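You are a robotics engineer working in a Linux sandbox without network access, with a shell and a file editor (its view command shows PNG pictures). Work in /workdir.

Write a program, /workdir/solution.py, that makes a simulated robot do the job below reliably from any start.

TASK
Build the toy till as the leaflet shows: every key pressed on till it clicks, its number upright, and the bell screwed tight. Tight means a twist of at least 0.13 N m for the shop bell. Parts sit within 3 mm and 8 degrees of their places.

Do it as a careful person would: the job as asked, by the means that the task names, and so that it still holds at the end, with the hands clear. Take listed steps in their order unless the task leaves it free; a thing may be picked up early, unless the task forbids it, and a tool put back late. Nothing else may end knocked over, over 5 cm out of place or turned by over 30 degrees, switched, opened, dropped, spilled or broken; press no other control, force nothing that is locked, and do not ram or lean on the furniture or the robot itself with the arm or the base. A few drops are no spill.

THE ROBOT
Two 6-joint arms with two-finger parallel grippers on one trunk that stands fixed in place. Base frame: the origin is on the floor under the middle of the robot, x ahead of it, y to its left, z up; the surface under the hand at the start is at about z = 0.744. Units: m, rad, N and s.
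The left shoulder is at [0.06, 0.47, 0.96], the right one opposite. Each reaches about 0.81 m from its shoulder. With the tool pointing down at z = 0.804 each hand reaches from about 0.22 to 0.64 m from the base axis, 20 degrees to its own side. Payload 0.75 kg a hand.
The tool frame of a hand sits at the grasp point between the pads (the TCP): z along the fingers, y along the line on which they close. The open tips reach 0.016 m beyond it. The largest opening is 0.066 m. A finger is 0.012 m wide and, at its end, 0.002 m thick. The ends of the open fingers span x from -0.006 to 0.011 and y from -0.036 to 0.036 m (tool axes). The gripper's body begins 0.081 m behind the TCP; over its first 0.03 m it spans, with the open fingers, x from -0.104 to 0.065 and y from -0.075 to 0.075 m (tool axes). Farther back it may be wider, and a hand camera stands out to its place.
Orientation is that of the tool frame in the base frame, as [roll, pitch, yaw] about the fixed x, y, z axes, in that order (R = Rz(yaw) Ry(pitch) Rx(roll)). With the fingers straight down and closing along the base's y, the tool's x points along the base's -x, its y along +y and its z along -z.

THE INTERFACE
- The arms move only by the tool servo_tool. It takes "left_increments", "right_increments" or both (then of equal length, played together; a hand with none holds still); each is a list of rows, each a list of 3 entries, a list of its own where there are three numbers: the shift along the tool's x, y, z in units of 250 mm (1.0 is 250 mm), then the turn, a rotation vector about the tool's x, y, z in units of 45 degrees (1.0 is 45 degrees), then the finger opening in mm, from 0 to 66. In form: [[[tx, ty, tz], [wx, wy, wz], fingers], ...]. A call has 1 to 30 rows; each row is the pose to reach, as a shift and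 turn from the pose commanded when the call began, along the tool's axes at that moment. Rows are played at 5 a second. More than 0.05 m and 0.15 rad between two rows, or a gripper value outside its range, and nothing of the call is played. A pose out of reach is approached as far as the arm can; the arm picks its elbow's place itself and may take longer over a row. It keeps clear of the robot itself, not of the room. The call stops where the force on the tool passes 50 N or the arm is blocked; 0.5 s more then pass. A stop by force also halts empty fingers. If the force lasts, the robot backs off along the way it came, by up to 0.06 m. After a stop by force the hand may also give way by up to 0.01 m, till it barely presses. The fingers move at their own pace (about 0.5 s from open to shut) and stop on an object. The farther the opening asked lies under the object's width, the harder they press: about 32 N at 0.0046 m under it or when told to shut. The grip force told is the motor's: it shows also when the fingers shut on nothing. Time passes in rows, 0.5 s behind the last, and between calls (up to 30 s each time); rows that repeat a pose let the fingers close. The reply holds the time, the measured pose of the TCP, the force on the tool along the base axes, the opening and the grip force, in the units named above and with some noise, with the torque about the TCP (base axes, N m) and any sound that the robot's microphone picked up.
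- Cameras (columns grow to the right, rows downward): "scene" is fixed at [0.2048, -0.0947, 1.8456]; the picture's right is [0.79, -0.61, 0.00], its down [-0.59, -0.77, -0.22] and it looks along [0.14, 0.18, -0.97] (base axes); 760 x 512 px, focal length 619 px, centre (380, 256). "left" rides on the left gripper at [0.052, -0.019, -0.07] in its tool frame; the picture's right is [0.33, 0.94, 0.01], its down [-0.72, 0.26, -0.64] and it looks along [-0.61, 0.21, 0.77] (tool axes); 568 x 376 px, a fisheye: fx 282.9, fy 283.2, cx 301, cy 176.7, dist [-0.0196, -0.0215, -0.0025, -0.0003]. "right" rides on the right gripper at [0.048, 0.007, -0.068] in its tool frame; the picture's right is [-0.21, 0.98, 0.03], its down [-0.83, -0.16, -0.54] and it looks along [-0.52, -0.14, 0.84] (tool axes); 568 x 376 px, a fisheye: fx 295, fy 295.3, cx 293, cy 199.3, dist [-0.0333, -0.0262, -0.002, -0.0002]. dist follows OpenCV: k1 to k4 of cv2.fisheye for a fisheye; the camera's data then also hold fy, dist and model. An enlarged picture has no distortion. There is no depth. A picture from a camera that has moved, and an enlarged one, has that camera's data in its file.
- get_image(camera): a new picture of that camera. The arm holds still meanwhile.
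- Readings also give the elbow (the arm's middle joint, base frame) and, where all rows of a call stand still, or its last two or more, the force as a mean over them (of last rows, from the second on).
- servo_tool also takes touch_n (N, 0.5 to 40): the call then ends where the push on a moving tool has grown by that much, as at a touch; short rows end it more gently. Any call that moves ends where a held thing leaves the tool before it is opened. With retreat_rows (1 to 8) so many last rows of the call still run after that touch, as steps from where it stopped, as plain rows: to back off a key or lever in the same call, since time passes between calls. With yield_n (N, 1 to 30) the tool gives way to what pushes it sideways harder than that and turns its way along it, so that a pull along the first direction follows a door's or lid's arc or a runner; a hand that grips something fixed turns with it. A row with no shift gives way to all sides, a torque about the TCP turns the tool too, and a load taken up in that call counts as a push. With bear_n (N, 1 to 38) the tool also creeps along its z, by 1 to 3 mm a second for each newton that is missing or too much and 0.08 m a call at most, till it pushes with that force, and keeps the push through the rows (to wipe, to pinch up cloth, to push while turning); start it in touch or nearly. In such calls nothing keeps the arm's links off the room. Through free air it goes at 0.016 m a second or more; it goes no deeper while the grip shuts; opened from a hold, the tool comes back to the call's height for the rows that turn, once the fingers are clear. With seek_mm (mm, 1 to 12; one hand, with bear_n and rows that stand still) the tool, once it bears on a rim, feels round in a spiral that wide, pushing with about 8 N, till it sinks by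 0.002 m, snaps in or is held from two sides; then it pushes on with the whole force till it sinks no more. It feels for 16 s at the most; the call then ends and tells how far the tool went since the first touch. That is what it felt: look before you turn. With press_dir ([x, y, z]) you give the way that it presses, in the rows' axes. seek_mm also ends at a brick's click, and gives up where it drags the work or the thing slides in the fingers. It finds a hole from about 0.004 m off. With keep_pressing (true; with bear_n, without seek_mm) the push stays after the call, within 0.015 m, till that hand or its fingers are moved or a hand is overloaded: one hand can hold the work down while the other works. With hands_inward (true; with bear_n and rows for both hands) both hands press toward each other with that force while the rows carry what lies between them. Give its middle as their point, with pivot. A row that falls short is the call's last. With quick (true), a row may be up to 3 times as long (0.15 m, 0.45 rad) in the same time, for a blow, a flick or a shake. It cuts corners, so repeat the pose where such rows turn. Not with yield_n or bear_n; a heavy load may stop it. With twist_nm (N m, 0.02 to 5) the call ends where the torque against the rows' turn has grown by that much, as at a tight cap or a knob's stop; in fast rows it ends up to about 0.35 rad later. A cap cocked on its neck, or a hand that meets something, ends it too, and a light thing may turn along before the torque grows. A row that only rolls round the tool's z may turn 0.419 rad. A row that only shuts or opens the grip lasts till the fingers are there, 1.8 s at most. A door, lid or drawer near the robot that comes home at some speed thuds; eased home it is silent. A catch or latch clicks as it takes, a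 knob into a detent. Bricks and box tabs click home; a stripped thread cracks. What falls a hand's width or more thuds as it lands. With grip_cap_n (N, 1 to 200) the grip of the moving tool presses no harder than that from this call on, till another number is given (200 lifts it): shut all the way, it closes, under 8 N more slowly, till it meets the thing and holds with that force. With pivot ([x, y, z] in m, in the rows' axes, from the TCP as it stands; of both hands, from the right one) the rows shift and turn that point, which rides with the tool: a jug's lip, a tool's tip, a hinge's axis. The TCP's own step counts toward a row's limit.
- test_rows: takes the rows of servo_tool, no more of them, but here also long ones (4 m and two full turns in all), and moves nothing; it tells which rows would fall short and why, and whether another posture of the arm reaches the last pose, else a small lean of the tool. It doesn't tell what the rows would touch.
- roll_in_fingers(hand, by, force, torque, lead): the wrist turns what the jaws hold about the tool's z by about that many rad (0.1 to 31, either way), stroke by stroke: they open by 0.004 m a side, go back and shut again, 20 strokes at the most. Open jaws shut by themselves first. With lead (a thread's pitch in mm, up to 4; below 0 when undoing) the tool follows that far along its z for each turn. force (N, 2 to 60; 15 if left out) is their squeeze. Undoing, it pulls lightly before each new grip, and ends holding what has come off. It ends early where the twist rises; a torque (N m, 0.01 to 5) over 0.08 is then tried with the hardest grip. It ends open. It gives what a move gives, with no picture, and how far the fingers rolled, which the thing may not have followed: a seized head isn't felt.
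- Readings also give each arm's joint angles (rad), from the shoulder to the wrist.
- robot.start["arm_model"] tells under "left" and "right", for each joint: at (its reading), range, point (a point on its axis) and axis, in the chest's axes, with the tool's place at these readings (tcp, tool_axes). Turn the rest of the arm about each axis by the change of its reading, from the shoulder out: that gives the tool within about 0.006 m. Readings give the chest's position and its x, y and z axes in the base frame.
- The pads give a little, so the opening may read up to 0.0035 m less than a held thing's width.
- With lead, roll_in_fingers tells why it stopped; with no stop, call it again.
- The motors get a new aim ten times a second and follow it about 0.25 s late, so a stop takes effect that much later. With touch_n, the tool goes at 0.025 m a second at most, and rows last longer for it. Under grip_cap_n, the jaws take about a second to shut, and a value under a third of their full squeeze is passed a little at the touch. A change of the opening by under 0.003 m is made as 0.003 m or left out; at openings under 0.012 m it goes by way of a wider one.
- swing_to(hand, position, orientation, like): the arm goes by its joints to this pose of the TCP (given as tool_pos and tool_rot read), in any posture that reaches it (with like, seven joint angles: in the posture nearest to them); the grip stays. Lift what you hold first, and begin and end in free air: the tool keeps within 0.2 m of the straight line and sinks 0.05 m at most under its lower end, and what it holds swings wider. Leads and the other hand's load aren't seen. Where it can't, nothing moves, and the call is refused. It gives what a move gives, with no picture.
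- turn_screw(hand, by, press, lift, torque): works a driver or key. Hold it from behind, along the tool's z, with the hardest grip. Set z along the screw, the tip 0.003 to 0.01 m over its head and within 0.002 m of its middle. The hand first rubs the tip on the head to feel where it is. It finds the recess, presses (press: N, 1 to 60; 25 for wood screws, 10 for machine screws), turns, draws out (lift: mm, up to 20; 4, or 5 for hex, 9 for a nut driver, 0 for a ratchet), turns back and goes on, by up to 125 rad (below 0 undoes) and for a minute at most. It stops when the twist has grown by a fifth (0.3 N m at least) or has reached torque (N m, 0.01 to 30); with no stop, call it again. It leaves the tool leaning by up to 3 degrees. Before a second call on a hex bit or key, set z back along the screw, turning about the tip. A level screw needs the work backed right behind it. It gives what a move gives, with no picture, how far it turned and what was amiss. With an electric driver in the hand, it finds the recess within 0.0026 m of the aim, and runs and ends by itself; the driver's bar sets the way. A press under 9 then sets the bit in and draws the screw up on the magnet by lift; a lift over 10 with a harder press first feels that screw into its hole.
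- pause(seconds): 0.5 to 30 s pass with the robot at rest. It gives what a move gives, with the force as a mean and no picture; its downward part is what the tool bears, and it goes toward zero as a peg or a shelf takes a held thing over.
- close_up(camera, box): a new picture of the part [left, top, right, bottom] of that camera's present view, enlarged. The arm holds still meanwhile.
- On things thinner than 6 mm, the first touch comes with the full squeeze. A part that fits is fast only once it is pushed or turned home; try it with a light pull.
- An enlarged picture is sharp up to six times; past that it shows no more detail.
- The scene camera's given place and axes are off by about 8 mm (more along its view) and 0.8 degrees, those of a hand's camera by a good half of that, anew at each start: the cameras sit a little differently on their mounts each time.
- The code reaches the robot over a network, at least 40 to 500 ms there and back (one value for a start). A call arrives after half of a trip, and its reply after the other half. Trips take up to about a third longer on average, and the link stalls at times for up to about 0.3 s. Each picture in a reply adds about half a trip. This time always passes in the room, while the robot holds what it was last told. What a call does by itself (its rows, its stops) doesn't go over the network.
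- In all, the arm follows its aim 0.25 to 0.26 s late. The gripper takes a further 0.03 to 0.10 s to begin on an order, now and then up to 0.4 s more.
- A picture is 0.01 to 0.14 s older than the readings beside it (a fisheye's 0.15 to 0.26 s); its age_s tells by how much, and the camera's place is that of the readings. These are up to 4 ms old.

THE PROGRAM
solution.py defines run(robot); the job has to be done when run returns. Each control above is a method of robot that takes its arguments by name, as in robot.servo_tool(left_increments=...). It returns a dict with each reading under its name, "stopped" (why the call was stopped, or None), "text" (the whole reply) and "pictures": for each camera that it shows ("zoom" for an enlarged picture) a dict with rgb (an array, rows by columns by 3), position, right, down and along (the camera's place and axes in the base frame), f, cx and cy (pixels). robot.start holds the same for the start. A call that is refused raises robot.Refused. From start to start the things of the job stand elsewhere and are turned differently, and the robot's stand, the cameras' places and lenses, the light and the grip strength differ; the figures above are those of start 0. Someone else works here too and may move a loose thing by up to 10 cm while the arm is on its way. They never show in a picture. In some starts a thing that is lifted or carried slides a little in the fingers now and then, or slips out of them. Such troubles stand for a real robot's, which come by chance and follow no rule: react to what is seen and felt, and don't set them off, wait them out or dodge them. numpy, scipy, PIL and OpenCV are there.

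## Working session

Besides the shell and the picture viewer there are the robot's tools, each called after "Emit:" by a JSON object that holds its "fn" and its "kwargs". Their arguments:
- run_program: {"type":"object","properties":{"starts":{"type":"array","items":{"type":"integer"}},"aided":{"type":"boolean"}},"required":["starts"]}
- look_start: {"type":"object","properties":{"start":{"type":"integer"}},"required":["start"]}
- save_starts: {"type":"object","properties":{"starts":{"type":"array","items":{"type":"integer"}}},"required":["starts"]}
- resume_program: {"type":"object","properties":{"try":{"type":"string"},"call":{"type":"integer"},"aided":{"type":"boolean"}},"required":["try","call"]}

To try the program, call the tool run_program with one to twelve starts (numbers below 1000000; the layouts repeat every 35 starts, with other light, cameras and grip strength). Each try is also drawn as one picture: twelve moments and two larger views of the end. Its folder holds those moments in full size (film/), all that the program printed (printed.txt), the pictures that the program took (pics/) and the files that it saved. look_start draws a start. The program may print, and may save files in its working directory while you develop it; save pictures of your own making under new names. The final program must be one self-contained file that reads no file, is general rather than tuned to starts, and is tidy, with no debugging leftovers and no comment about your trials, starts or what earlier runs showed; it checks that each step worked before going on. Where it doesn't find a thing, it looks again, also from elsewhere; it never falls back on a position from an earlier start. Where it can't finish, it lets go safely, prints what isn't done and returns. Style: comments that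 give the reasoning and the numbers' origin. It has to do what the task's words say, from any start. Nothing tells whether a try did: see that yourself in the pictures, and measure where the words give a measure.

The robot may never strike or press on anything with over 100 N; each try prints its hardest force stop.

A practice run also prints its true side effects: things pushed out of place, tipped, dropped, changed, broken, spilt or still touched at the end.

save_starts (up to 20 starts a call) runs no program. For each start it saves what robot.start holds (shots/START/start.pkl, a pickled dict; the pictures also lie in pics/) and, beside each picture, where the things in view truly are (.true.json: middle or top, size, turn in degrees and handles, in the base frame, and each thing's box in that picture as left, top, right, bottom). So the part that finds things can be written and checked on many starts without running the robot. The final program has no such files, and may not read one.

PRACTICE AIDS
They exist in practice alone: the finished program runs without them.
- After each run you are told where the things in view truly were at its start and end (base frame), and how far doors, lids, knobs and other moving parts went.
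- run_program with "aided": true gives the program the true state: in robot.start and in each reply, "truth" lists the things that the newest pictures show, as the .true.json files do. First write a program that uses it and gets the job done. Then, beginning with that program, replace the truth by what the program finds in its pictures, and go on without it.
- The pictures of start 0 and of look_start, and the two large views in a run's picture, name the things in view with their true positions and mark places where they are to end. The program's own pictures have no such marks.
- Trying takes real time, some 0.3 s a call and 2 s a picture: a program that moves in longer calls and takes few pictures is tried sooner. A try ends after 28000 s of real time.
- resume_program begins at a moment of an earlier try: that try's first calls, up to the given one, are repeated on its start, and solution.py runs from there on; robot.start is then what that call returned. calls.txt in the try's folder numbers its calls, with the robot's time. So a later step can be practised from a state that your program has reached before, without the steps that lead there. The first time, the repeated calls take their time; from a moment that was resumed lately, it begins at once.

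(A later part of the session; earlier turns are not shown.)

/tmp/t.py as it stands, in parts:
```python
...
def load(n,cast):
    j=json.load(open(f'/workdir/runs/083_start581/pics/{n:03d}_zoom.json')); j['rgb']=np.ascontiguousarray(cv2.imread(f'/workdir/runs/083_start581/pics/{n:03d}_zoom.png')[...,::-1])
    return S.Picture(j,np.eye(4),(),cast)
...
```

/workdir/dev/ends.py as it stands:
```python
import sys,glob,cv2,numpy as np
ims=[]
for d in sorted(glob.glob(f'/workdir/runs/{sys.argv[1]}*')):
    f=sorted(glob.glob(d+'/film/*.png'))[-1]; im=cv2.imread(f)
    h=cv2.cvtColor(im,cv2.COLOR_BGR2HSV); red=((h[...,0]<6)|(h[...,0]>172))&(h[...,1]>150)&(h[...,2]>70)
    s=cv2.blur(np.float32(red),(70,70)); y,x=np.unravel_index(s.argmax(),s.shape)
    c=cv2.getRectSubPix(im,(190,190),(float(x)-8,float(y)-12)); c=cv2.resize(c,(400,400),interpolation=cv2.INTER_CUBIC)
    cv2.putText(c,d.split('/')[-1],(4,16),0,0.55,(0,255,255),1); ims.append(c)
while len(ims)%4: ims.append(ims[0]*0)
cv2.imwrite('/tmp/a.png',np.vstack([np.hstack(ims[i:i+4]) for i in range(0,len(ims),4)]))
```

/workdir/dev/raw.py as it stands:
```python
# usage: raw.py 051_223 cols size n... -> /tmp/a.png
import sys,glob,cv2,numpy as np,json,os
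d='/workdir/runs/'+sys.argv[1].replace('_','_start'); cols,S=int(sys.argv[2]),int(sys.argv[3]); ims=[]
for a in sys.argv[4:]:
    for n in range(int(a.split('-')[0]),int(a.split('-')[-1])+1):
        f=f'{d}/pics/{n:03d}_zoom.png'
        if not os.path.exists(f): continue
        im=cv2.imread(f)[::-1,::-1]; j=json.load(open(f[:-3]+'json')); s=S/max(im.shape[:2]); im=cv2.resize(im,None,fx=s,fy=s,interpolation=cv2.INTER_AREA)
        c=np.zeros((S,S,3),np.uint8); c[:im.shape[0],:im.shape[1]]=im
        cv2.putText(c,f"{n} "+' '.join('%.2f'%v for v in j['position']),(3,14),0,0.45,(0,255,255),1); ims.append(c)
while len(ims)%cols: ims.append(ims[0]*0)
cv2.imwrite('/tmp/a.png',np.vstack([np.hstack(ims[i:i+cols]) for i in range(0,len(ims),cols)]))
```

View /tmp/b.png

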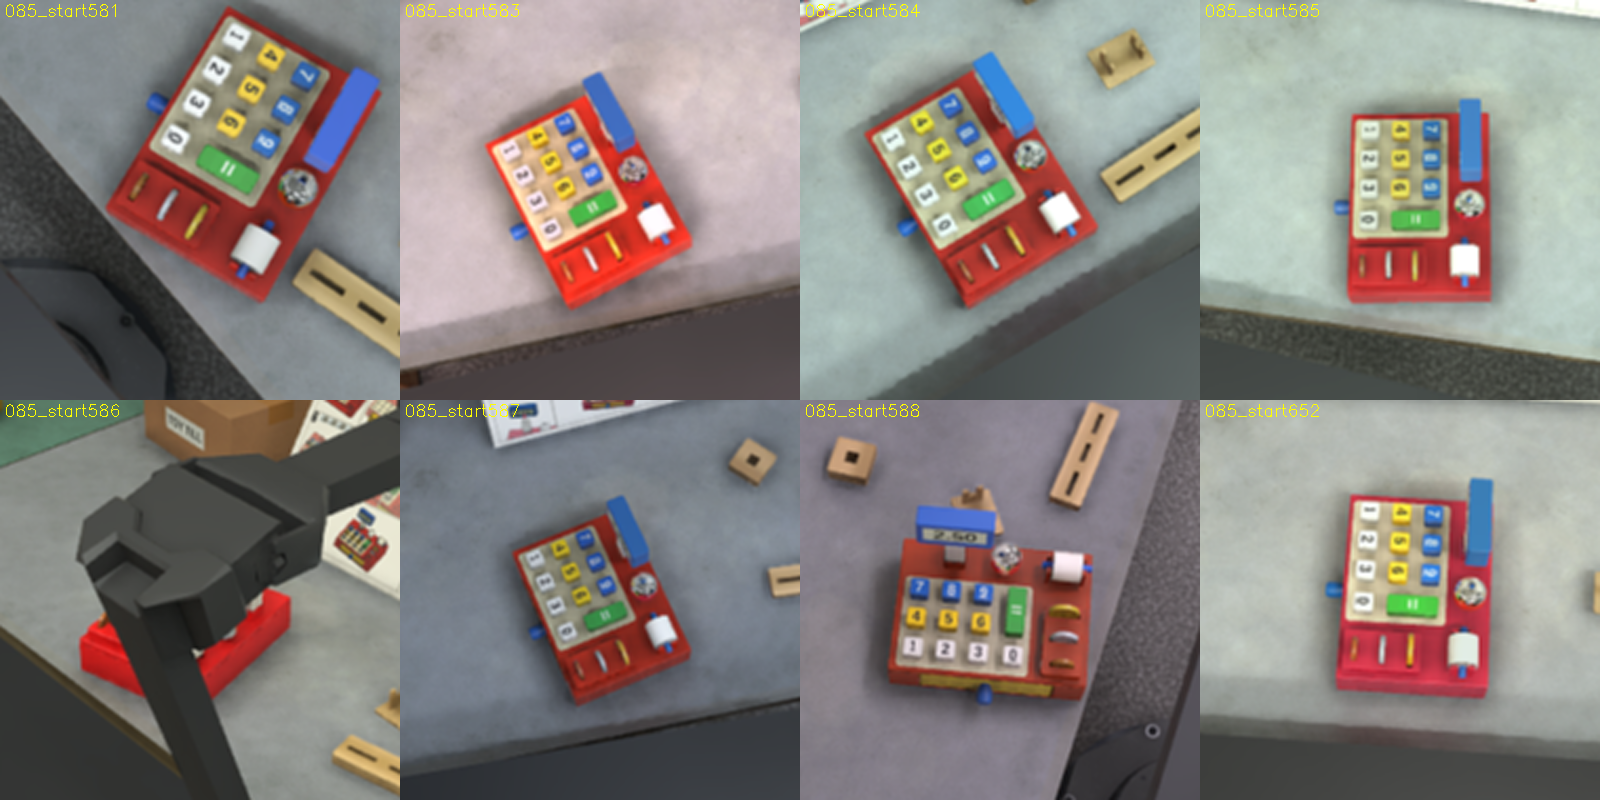

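View /tmp/a.png

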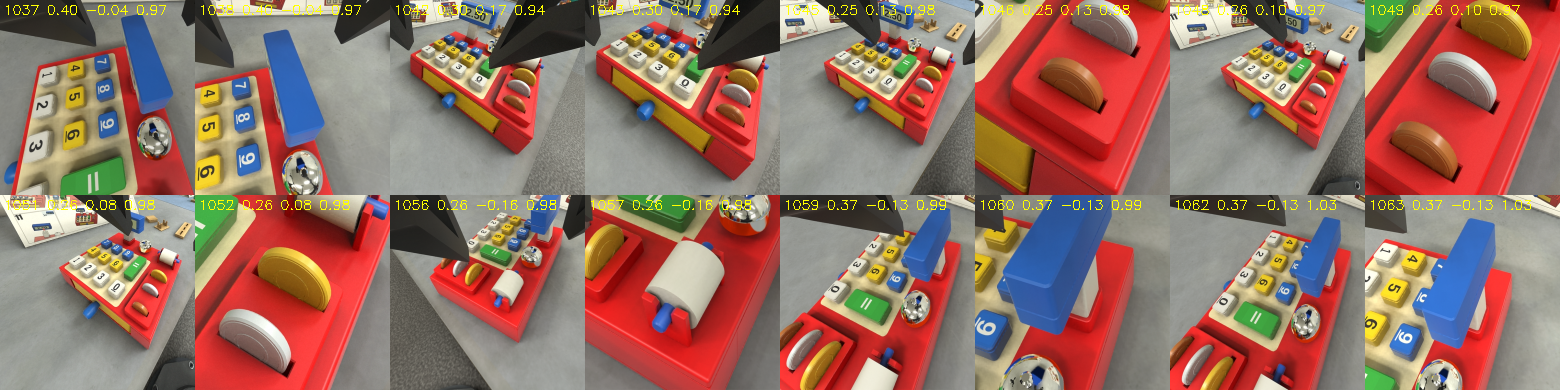

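Emit:
{"fn": "run_program", "kwargs": {"starts": [589,590,591,592,706,711,714,718]}}

```text
start 589: the program ran to its end; ended at 1750 s after 1152 calls; force stops 0; side effects: none; picture: runs/086_start589/film.png
truly, at the start (base frame, m): till body middle [0.561, -0.237, 0.776], turned -88.0 degrees; cash insert middle [0.586, 0.0, 0.753], turned 12.0 degrees; display post middle [0.623, -0.601, 0.77], turned -79.0 degrees; price display middle [0.336, -0.361, 0.756], turned -152.0 degrees; paper roll middle [0.364, -0.272, 0.751], turned 143.0 degrees; gold play coin middle [0.354, -0.54, 0.757], turned 76.0 degrees; silver play coin middle [0.378, -0.442, 0.755], turned 76.0 degrees; brown play coin middle [0.365, -0.492, 0.753], turned 76.0 degrees; number five key middle [0.423, 0.063, 0.743], turned 25.0 degrees; number seven key middle [0.404, -0.214, 0.743], turned 60.0 degrees; number two key middle [0.427, -0.33, 0.743], turned -64.0 degrees; number nine key middle [0.359, -0.162, 0.743], turned -20.0 degrees; number one key middle [0.377, 0.215, 0.743], turned 118.0 degrees; number zero key middle [0.315, -0.108, 0.743], turned 46.0 degrees; number eight key middle [0.532, 0.179, 0.743], turned -147.0 degrees; number three key middle [0.404, -0.037, 0.743], turned -66.0 degrees
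truly, at the end (base frame, m): till body middle [0.397, -0.069, 0.776], turned -169.0 degrees; cash insert middle [0.39, -0.031, 0.759], turned -168.0 degrees; display post middle [0.46, -0.122, 0.825], turned -79.0 degrees; price display middle [0.46, -0.121, 0.867], turned -169.0 degrees; paper roll middle [0.327, -0.14, 0.809], turned -168.0 degrees; gold play coin middle [0.313, -0.081, 0.806], turned 11.0 degrees; silver play coin middle [0.307, -0.049, 0.804], turned -168.0 degrees; brown play coin middle [0.3, -0.018, 0.802], turned -168.0 degrees; number five key middle [0.443, -0.036, 0.796], turned -169.0 degrees; number seven key middle [0.489, -0.066, 0.796], turned -168.0 degrees; number two key middle [0.436, 0.002, 0.796], turned -169.0 degrees; number nine key middle [0.413, -0.081, 0.796], turned -169.0 degrees; number one key middle [0.474, 0.01, 0.796], turned -169.0 degrees; number zero key middle [0.358, -0.013, 0.796], turned -169.0 degrees; number eight key middle [0.451, -0.073, 0.796], turned -169.0 degrees; number three key middle [0.398, -0.005, 0.796], turned -168.0 degrees
bell: tightened with 0.24 N m
the key 8 doesn't go into its seat
The till is built.

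start 590: the program ran to its end; ended at 1304 s after 1039 calls; force stops 0; side effects: none; picture: runs/086_start590/film.png
truly, at the start (base frame, m): till body middle [0.424, -0.052, 0.786], turned -118.0 degrees; cash insert middle [0.471, 0.27, 0.765], turned -90.0 degrees; display post middle [0.453, -0.401, 0.78], turned 70.0 degrees; price display middle [0.439, -0.496, 0.768], turned -51.0 degrees; paper roll middle [0.276, -0.023, 0.764], turned 148.0 degrees; gold play coin middle [0.273, -0.342, 0.769], turned -100.0 degrees; silver play coin middle [0.288, -0.253, 0.767], turned -100.0 degrees; brown play coin middle [0.28, -0.299, 0.765], turned 80.0 degrees; number five key middle [0.266, 0.171, 0.756], turned 126.0 degrees; number seven key middle [0.346, 0.13, 0.756], turned 87.0 degrees; number two key middle [0.232, 0.147, 0.756], turned 28.0 degrees; number nine key middle [0.347, 0.24, 0.756], turned 109.0 degrees; number one key middle [0.627, 0.339, 0.756], turned 64.0 degrees; number zero key middle [0.41, 0.375, 0.756], turned 23.0 degrees; number eight key middle [0.675, 0.16, 0.756], turned 142.0 degrees; number three key middle [0.274, 0.112, 0.756], turned -68.0 degrees
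truly, at the end (base frame, m): till body middle [0.351, -0.012, 0.786], turned 179.0 degrees; cash insert middle [0.353, 0.022, 0.771], turned 179.0 degrees; display post middle [0.396, -0.07, 0.829], turned 89.0 degrees; price display middle [0.396, -0.07, 0.867], turned 179.0 degrees; paper roll middle [0.275, -0.06, 0.816], turned 179.0 degrees; gold play coin middle [0.276, -0.007, 0.813], turned -1.0 degrees; silver play coin middle [0.276, 0.022, 0.811], turned -2.0 degrees; brown play coin middle [0.276, 0.051, 0.809], turned 178.0 degrees; number five key middle [0.398, 0.008, 0.804], turned 179.0 degrees; number seven key middle [0.431, -0.027, 0.804], turned 179.0 degrees; number two key middle [0.398, 0.043, 0.804], turned 179.0 degrees; number nine key middle [0.362, -0.025, 0.804], turned 179.0 degrees; number one key middle [0.433, 0.042, 0.804], turned 179.0 degrees; number zero key middle [0.327, 0.044, 0.804], turned 179.0 degrees; number eight key middle [0.397, -0.026, 0.804], turned 179.0 degrees; number three key middle [0.364, 0.044, 0.804], turned 179.0 degrees
bell: tightened with 0.21 N m
The till is built.

start 591: the program ran to its end; ended at 1613 s after 996 calls; force stops 0; side effects: none; picture: runs/086_start591/film.png
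truly, at the start (base frame, m): till body middle [0.448, -0.123, 0.78], turned 153.0 degrees; cash insert middle [0.653, 0.194, 0.756], turned 6.0 degrees; display post middle [0.467, -0.267, 0.773], turned 115.0 degrees; price display middle [0.551, -0.474, 0.76], turned -120.0 degrees; paper roll middle [0.357, -0.315, 0.755], turned -94.0 degrees; gold play coin middle [0.405, -0.459, 0.76], turned 110.0 degrees; silver play coin middle [0.439, -0.552, 0.758], turned 110.0 degrees; brown play coin middle [0.422, -0.507, 0.756], turned 110.0 degrees; number five key middle [0.497, 0.14, 0.746], turned 160.0 degrees; number seven key middle [0.365, 0.209, 0.746], turned 87.0 degrees; number two key middle [0.333, 0.143, 0.746], turned 11.0 degrees; number nine key middle [0.378, 0.056, 0.746], turned -65.0 degrees; number one key middle [0.522, 0.025, 0.746], turned 24.0 degrees; number zero key middle [0.309, 0.333, 0.746], turned -54.0 degrees; number eight key middle [0.512, 0.337, 0.746], turned 145.0 degrees; number three key middle [0.451, 0.017, 0.746], turned -126.0 degrees
truly, at the end (base frame, m): till body middle [0.378, -0.024, 0.78], turned -164.0 degrees; cash insert middle [0.369, 0.012, 0.763], turned -164.0 degrees; display post middle [0.445, -0.071, 0.827], turned 106.0 degrees; price display middle [0.445, -0.071, 0.869], turned -164.0 degrees; paper roll middle [0.316, -0.098, 0.812], turned -164.0 degrees; gold play coin middle [0.297, -0.042, 0.809], turned 15.0 degrees; silver play coin middle [0.287, -0.013, 0.807], turned 16.0 degrees; brown play coin middle [0.28, 0.018, 0.805], turned 16.0 degrees; number five key middle [0.421, 0.013, 0.799], turned -164.0 degrees; number seven key middle [0.467, -0.014, 0.799], turned -164.0 degrees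; number two key middle [0.41, 0.049, 0.799], turned -164.0 degrees; number nine key middle [0.395, -0.034, 0.799], turned -164.0 degrees; number one key middle [0.447, 0.059, 0.799], turned -164.0 degrees; number zero key middle [0.335, 0.028, 0.799], turned -164.0 degrees; number eight key middle [0.431, -0.024, 0.799], turned -164.0 degrees; number three key middle [0.374, 0.039, 0.799], turned -164.0 degrees
bell: tightened with 0.24 N m
The till is built.

start 592: the program ran to its end; ended at 1493 s after 958 calls; force stops 0; side effects: none; picture: runs/086_start592/film.png
truly, at the start (base frame, m): till body middle [0.464, 0.059, 0.775], turned -9.0 degrees; cash insert middle [0.438, 0.402, 0.753], turned -95.0 degrees; display post middle [0.285, -0.031, 0.769], turned 60.0 degrees; price display middle [0.41, -0.361, 0.756], turned -15.0 degrees; paper roll middle [0.618, -0.177, 0.751], turned -63.0 degrees; gold play coin middle [0.299, -0.21, 0.757], turned 102.0 degrees; silver play coin middle [0.278, -0.115, 0.754], turned 102.0 degrees; brown play coin middle [0.289, -0.164, 0.752], turned 102.0 degrees; number five key middle [0.325, 0.203, 0.743], turned 134.0 degrees; number seven key middle [0.262, 0.396, 0.743], turned -97.0 degrees; number two key middle [0.467, 0.294, 0.743], turned -106.0 degrees; number nine key middle [0.509, 0.194, 0.743], turned -123.0 degrees; number one key middle [0.282, 0.033, 0.743], turned 79.0 degrees; number zero key middle [0.253, 0.107, 0.743], turned 129.0 degrees; number eight key middle [0.524, 0.538, 0.743], turned 8.0 degrees; number three key middle [0.583, 0.33, 0.743], turned 80.0 degrees
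truly, at the end (base frame, m): till body middle [0.363, 0.062, 0.775], turned 180.0 degrees; cash insert middle [0.364, 0.098, 0.759], turned 180.0 degrees; display post middle [0.413, -0.001, 0.822], turned 0.0 degrees; price display middle [0.413, -0.001, 0.863], turned -180.0 degrees; paper roll middle [0.284, 0.008, 0.807], turned -180.0 degrees; gold play coin middle [0.28, 0.066, 0.804], turned 180.0 degrees; silver play coin middle [0.281, 0.098, 0.802], turned 0.0 degrees; brown play coin middle [0.281, 0.128, 0.8], turned 0.0 degrees; number five key middle [0.413, 0.084, 0.795], turned 180.0 degrees; number seven key middle [0.45, 0.047, 0.795], turned 180.0 degrees; number two key middle [0.413, 0.122, 0.795], turned 180.0 degrees; number nine key middle [0.376, 0.047, 0.795], turned 180.0 degrees; number one key middle [0.45, 0.121, 0.795], turned 180.0 degrees; number zero key middle [0.337, 0.122, 0.795], turned -180.0 degrees; number eight key middle [0.413, 0.047, 0.795], turned 180.0 degrees; number three key middle [0.376, 0.122, 0.795], turned 180.0 degrees
bell: tightened with 0.34 N m
The till is built.

start 706: the program ran to its end; ended at 1738 s after 1063 calls; force stops 0; side effects: none; picture: runs/086_start706/film.png
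truly, at the start (base frame, m): till body middle [0.531, -0.026, 0.784], turned -101.0 degrees; cash insert middle [0.48, 0.3, 0.76], turned 79.0 degrees; display post middle [0.393, -0.022, 0.777], turned 171.0 degrees; price display middle [0.455, -0.372, 0.763], turned -150.0 degrees; paper roll middle [0.271, -0.238, 0.759], turned -160.0 degrees; gold play coin middle [0.388, -0.291, 0.764], turned -121.0 degrees; silver play coin middle [0.341, -0.379, 0.762], turned 62.0 degrees; brown play coin middle [0.364, -0.336, 0.76], turned 64.0 degrees; number five key middle [0.363, 0.343, 0.75], turned 10.0 degrees; number seven key middle [0.634, 0.213, 0.75], turned -93.0 degrees; number two key middle [0.342, 0.198, 0.75], turned 34.0 degrees; number nine key middle [0.31, 0.131, 0.75], turned 102.0 degrees; number one key middle [0.285, 0.324, 0.75], turned -118.0 degrees; number zero key middle [0.346, 0.007, 0.75], turned -123.0 degrees; number eight key middle [0.337, 0.522, 0.75], turned -149.0 degrees; number three key middle [0.512, 0.149, 0.75], turned -161.0 degrees
truly, at the end (base frame, m): till body middle [0.373, -0.009, 0.784], turned -165.0 degrees; cash insert middle [0.365, 0.028, 0.766], turned -165.0 degrees; display post middle [0.439, -0.059, 0.832], turned 105.0 degrees; price display middle [0.439, -0.059, 0.875], turned -165.0 degrees; paper roll middle [0.308, -0.084, 0.817], turned -165.0 degrees; gold play coin middle [0.29, -0.026, 0.814], turned 14.0 degrees; silver play coin middle [0.28, 0.004, 0.811], turned -165.0 degrees; brown play coin middle [0.273, 0.036, 0.809], turned -166.0 degrees; number five key middle [0.417, 0.027, 0.804], turned -166.0 degrees; number seven key middle [0.464, -0.001, 0.804], turned -165.0 degrees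; number two key middle [0.407, 0.064, 0.804], turned -165.0 degrees; number nine key middle [0.389, -0.02, 0.804], turned -165.0 degrees; number one key middle [0.445, 0.074, 0.804], turned -165.0 degrees; number zero key middle [0.33, 0.044, 0.804], turned -165.0 degrees; number eight key middle [0.427, -0.01, 0.804], turned -166.0 degrees; number three key middle [0.37, 0.055, 0.804], turned -165.0 degrees
bell: tightened with 0.20 N m
The till is built.

start 711: the program ran to its end; ended at 1444 s after 982 calls; force stops 0; side effects: none; picture: runs/086_start711/film.png
truly, at the start (base frame, m): till body middle [0.498, 0.026, 0.778], turned 22.0 degrees; cash insert middle [0.441, 0.324, 0.755], turned -77.0 degrees; display post middle [0.517, -0.231, 0.772], turned -7.0 degrees; price display middle [0.355, -0.379, 0.758], turned 136.0 degrees; paper roll middle [0.298, -0.048, 0.754], turned -12.0 degrees; gold play coin middle [0.387, -0.283, 0.759], turned -68.0 degrees; silver play coin middle [0.35, -0.192, 0.757], turned -68.0 degrees; brown play coin middle [0.369, -0.239, 0.755], turned 112.0 degrees; number five key middle [0.292, 0.423, 0.745], turned 35.0 degrees; number seven key middle [0.412, 0.131, 0.745], turned -90.0 degrees; number two key middle [0.425, 0.509, 0.745], turned 9.0 degrees; number nine key middle [0.344, 0.36, 0.745], turned -64.0 degrees; number one key middle [0.302, 0.213, 0.745], turned -46.0 degrees; number zero key middle [0.364, 0.109, 0.745], turned -14.0 degrees; number eight key middle [0.287, 0.011, 0.745], turned 152.0 degrees; number three key middle [0.494, 0.463, 0.745], turned 102.0 degrees
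truly, at the end (base frame, m): till body middle [0.385, 0.015, 0.778], turned -166.0 degrees; cash insert middle [0.377, 0.051, 0.762], turned -166.0 degrees; display post middle [0.449, -0.034, 0.826], turned 14.0 degrees; price display middle [0.449, -0.034, 0.868], turned -166.0 degrees; paper roll middle [0.318, -0.057, 0.811], turned -166.0 degrees; gold play coin middle [0.304, 0.0, 0.808], turned 14.0 degrees; silver play coin middle [0.294, 0.03, 0.806], turned 14.0 degrees; brown play coin middle [0.287, 0.06, 0.804], turned -166.0 degrees; number five key middle [0.429, 0.05, 0.798], turned -166.0 degrees; number seven key middle [0.475, 0.022, 0.798], turned -166.0 degrees; number two key middle [0.42, 0.086, 0.798], turned -166.0 degrees; number nine key middle [0.401, 0.004, 0.798], turned -166.0 degrees; number one key middle [0.457, 0.095, 0.798], turned -166.0 degrees; number zero key middle [0.344, 0.068, 0.798], turned -166.0 degrees; number eight key middle [0.438, 0.013, 0.798], turned -166.0 degrees; number three key middle [0.383, 0.078, 0.798], turned -166.0 degrees
bell: tightened with 0.21 N m
The till is built.

start 714: the program ran to its end; ended at 3085 s after 1215 calls; force stops 0; side effects: none; picture: runs/086_start714/film.png
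truly, at the start (base frame, m): till body middle [0.554, -0.013, 0.779], turned -83.0 degrees; cash insert middle [0.523, 0.238, 0.757], turned 171.0 degrees; display post middle [0.457, -0.386, 0.773], turned -26.0 degrees; price display middle [0.327, -0.317, 0.76], turned -118.0 degrees; paper roll middle [0.391, -0.076, 0.756], turned -48.0 degrees; gold play coin middle [0.387, -0.221, 0.761], turned 90.0 degrees; silver play coin middle [0.392, -0.314, 0.759], turned 93.0 degrees; brown play coin middle [0.39, -0.268, 0.757], turned 93.0 degrees; number five key middle [0.248, 0.411, 0.748], turned -16.0 degrees; number seven key middle [0.352, 0.032, 0.748], turned -22.0 degrees; number two key middle [0.366, 0.339, 0.748], turned -4.0 degrees; number nine key middle [0.29, 0.232, 0.748], turned -76.0 degrees; number one key middle [0.421, 0.028, 0.748], turned -35.0 degrees; number zero key middle [0.536, 0.124, 0.748], turned 61.0 degrees; number eight key middle [0.268, 0.112, 0.748], turned -140.0 degrees; number three key middle [0.459, 0.447, 0.748], turned 145.0 degrees
truly, at the end (base frame, m): till body middle [0.371, -0.025, 0.779], turned -167.0 degrees; cash insert middle [0.364, 0.008, 0.763], turned -167.0 degrees; display post middle [0.457, -0.386, 0.773], turned -26.0 degrees; price display middle [0.327, -0.317, 0.76], turned -118.0 degrees; paper roll middle [0.409, -0.574, 0.756], turned 180.0 degrees; gold play coin middle [0.387, -0.221, 0.761], turned 90.0 degrees; silver play coin middle [0.392, -0.314, 0.759], turned 93.0 degrees; brown play coin middle [0.39, -0.268, 0.757], turned 93.0 degrees; number five key middle [0.429, 0.01, 0.8], turned -69.0 degrees; number seven key middle [0.454, -0.02, 0.797], turned -166.0 degrees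; number two key middle [0.366, 0.339, 0.748], turned -4.0 degrees; number nine key middle [0.385, -0.036, 0.797], turned -167.0 degrees; number one key middle [0.254, 0.209, 0.748], turned 30.0 degrees; number zero key middle [0.411, 0.501, 0.748], turned 120.0 degrees; number eight key middle [0.42, -0.028, 0.797], turned -167.0 degrees; number three key middle [0.459, 0.447, 0.748], turned 145.0 degrees
the till could not be carried to its site
bell: tightened with 0.20 N m
the key 5 is not seen in its seat
the key 5 is not to be found
the key 5 is not to be found
the key 5 is not to be found
the key 5 is not to be found
the key 5 is not to be found
Stopped: the key 5 is not to be found. Not done: key 5, key 6, key 1, key 2, key 3, key 0, key total, brown coin, silver coin, gold coin, roll, post, display

start 718: the program ran to its end; ended at 1804 s after 985 calls; force stops 0; side effects: none; picture: runs/086_start718/film.png
truly, at the start (base frame, m): till body middle [0.509, -0.029, 0.777], turned -88.0 degrees; cash insert middle [0.438, 0.267, 0.755], turned -94.0 degrees; display post middle [0.427, -0.484, 0.771], turned 149.0 degrees; price display middle [0.693, -0.403, 0.758], turned 133.0 degrees; paper roll middle [0.349, -0.129, 0.754], turned 6.0 degrees; gold play coin middle [0.393, -0.344, 0.759], turned 87.0 degrees; silver play coin middle [0.398, -0.249, 0.757], turned 87.0 degrees; brown play coin middle [0.395, -0.298, 0.755], turned 87.0 degrees; number five key middle [0.673, 0.171, 0.745], turned 48.0 degrees; number seven key middle [0.353, 0.115, 0.745], turned -155.0 degrees; number two key middle [0.264, 0.257, 0.745], turned 157.0 degrees; number nine key middle [0.266, 0.099, 0.745], turned -179.0 degrees; number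 one key middle [0.233, 0.315, 0.745], turned -167.0 degrees; number zero key middle [0.412, -0.179, 0.745], turned -52.0 degrees; number eight key middle [0.343, -0.043, 0.745], turned 58.0 degrees; number three key middle [0.32, 0.049, 0.745], turned -18.0 degrees
truly, at the end (base frame, m): till body middle [0.378, -0.039, 0.777], turned -164.0 degrees; cash insert middle [0.369, -0.004, 0.761], turned -164.0 degrees; display post middle [0.441, -0.084, 0.823], turned -164.0 degrees; price display middle [0.441, -0.084, 0.863], turned -164.0 degrees; paper roll middle [0.317, -0.111, 0.808], turned 16.0 degrees; gold play coin middle [0.298, -0.058, 0.805], turned -165.0 degrees; silver play coin middle [0.291, -0.028, 0.803], turned -164.0 degrees; brown play coin middle [0.283, 0.002, 0.801], turned -165.0 degrees; number five key middle [0.418, -0.004, 0.796], turned -164.0 degrees; number seven key middle [0.463, -0.029, 0.796], turned -164.0 degrees; number two key middle [0.408, 0.031, 0.796], turned -164.0 degrees; number nine key middle [0.393, -0.049, 0.796], turned -164.0 degrees; number one key middle [0.443, 0.041, 0.796], turned -164.0 degrees; number zero key middle [0.337, 0.01, 0.796], turned -164.0 degrees; number eight key middle [0.428, -0.039, 0.796], turned -164.0 degrees; number three key middle [0.373, 0.021, 0.796], turned -164.0 degrees
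bell: tightened with 0.23 N m
The till is built.
```

```bash
cd /workdir; python3 dev/ends.py 086_ && cp /tmp/a.png /tmp/b.png; python3 - <<'EOF'
import glob,json
d='/workdir/runs/086_start714'
P=sorted(int(f.split('/')[-1].split('_')[0]) for f in glob.glob(d+'/pics/*_zoom.json'))
C=[(int(l.split()[0]),float(l.split()[1])) for l in open(d+'/calls.txt') if 'close_up' in l]
print(len(P),len(C))
low=[(n,c) for n,c in zip(P,C) if json.load(open(f'{d}/pics/{n:03d}_zoom.json'))['position'][2]<0.93]
print(low[-45:])
EOF
```

```text
547 547
[(505, (453, 763.7)), (519, (467, 788.1)), (520, (468, 788.9)), (536, (483, 824.9)), (537, (484, 825.7)), (553, (499, 860.8)), (554, (500, 861.6)), (569, (514, 893.7)), (570, (515, 894.5)), (584, (529, 929.5)), (585, (530, 930.2)), (621, (564, 990.5)), (626, (569, 998.7)), (630, (573, 1006.1)), (631, (574, 1007.0)), (633, (576, 1009.8)), (642, (585, 1029.2)), (643, (586, 1029.9)), (649, (592, 1041.3)), (655, (597, 1049.4)), (659, (601, 1057.3)), (660, (602, 1058.1)), (662, (604, 1060.8)), (673, (615, 1084.7)), (674, (616, 1085.4)), (678, (620, 1091.6)), (685, (626, 1101.2)), (688, (629, 1107.2)), (689, (630, 1107.9)), (691, (632, 1110.6)), (702, (643, 1132.7)), (703, (644, 1133.6)), (706, (647, 1139.0)), (711, (652, 1147.2)), (714, (655, 1152.4)), (715, (656, 1153.1)), (717, (658, 1155.8)), (729, (669, 1178.7)), (730, (670, 1179.5)), (733, (673, 1185.3)), (740, (680, 1196.8)), (744, (684, 1203.4)), (745, (685, 1204.1)), (747, (687, 1206.9)), (758, (697, 1231.1))]
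```

View /tmp/b.png

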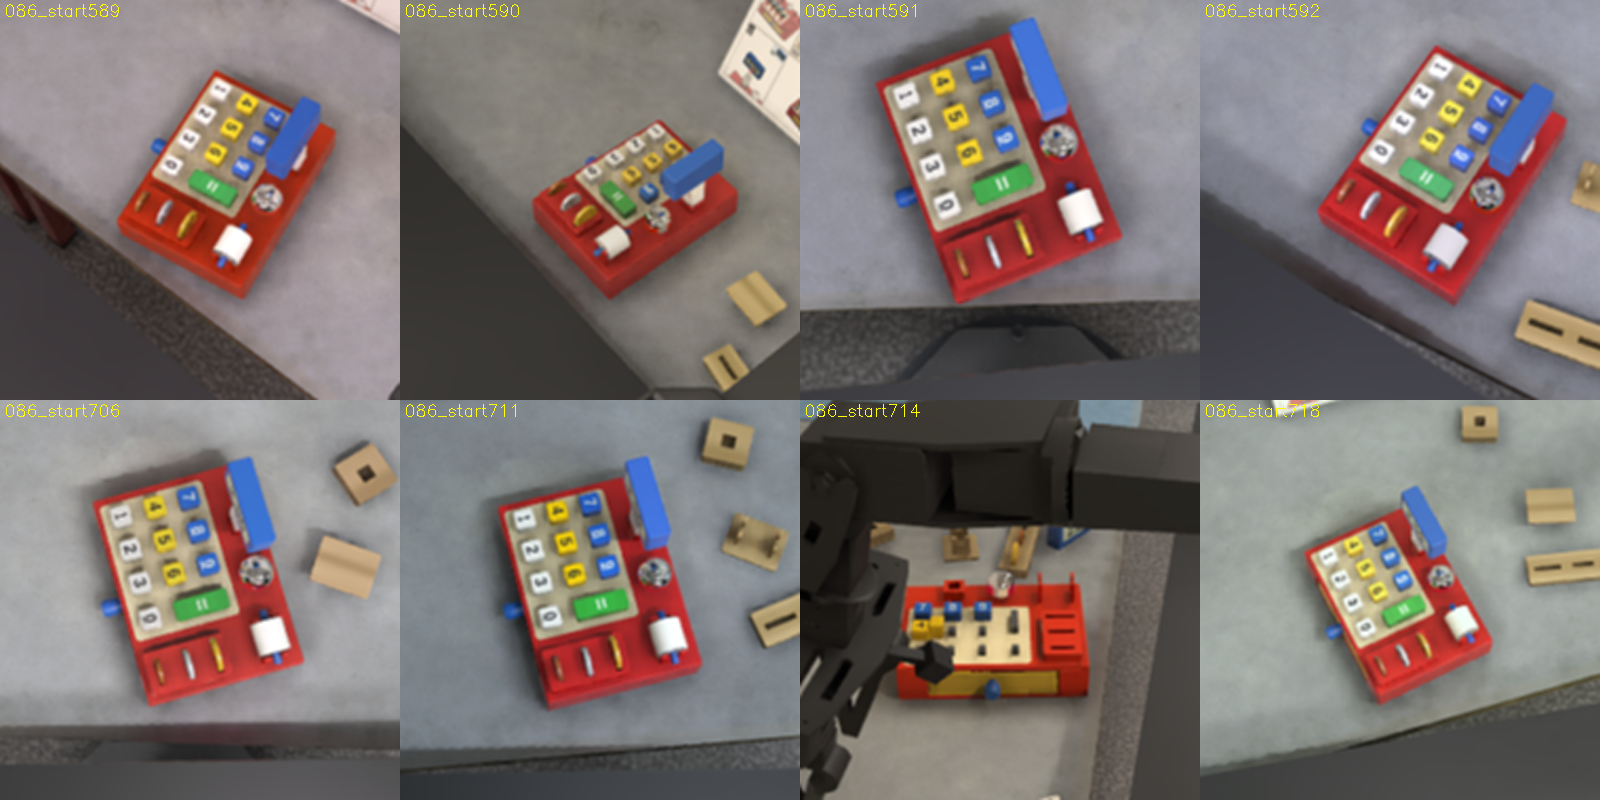

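Emit:
{"fn": "save_starts", "kwargs": {"starts": [714]}}

```text
shots/714: start.pkl, pics/000_scene.true.json, pics/000_right.true.json, pics/000_left.true.json
```

```bash
cd /workdir && python3 dev/raw.py 086_714 6 260 733-775; sed -n 673,712p runs/086_start714/calls.txt | awk '{printf "%s:%.1f%s ", $1,$2,substr($4,1,2)}'
```

```text
673:1185.3cl 674:1187.0se 675:1189.4se 676:1190.9se 677:1192.5se 678:1194.1se 679:1196.3se 680:1196.8cl 681:1198.9se 682:1200.8se 683:1202.9se 684:1203.4cl 685:1204.1cl 686:1206.4se 687:1206.9cl 688:1208.8se 689:1210.3se 690:1211.8se 691:1213.4se 692:1217.2se 693:1220.5se 694:1223.9se 695:1227.3se 696:1230.7se 697:1231.1cl 698:1232.9se 699:1235.0se 700:1236.3se 701:1237.8se 702:1238.3cl 703:1239.1cl 704:1241.6se 705:1244.2se 706:1244.6cl 707:1245.4cl 708:1249.2se 709:1249.7cl 710:1250.5cl 711:1252.9se 712:1256.2se 
```

View /tmp/a.png

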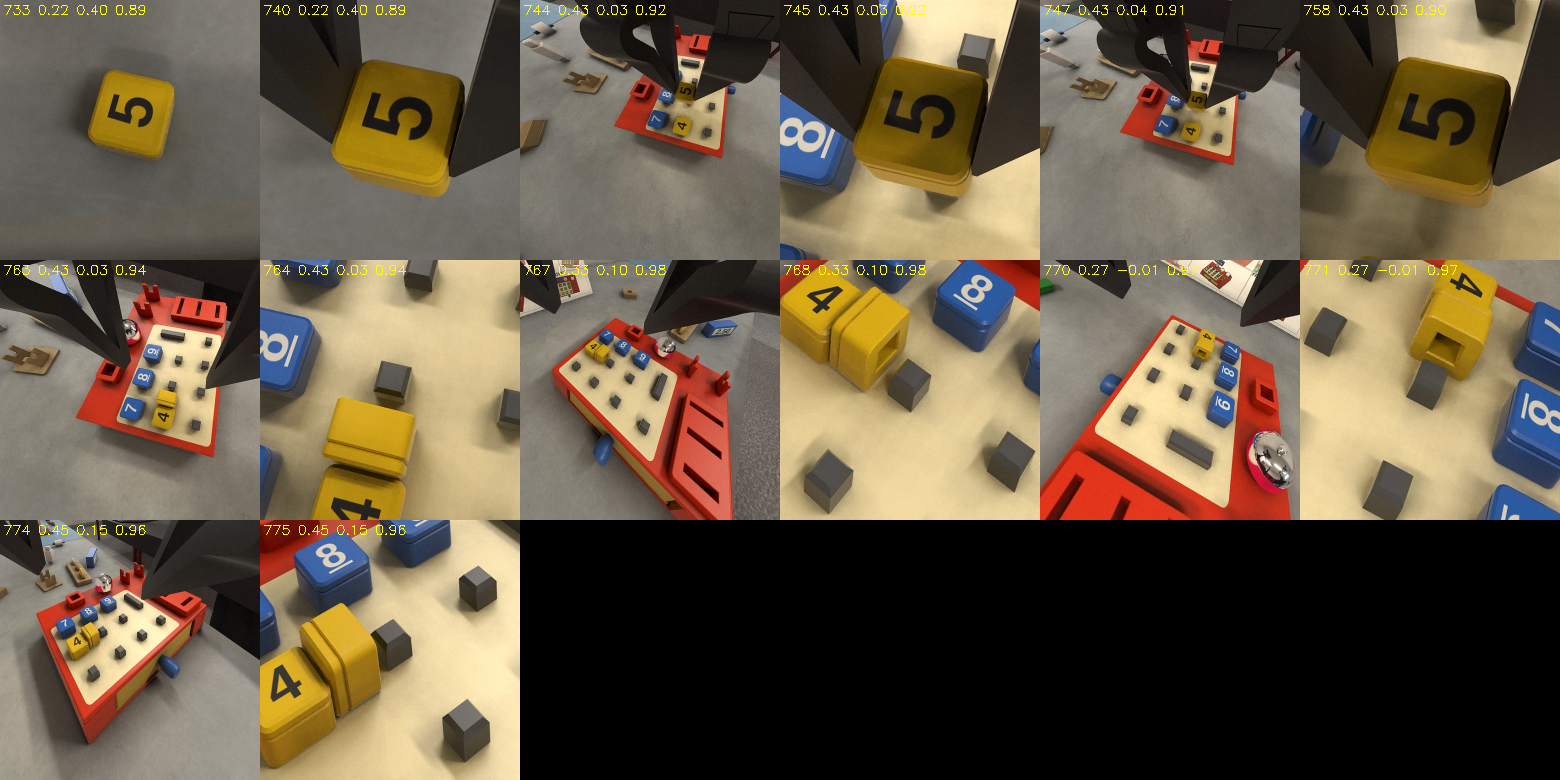

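```bash
cd /workdir && cmp solution.py old/final_084.py && echo same && wc solution.py && ls runs | tail -20 && ls /tmp/bash_jobs.*/ | wc -l && ps aux | grep -c python
```

```text
same
  2545  19348 146362 solution.py
083_start578
083_start579
083_start580
083_start581
085_start581
085_start583
085_start584
085_start585
085_start586
085_start587
085_start588
085_start652
086_start589
086_start590
086_start591
086_start592
086_start706
086_start711
086_start714
086_start718
1
2
```

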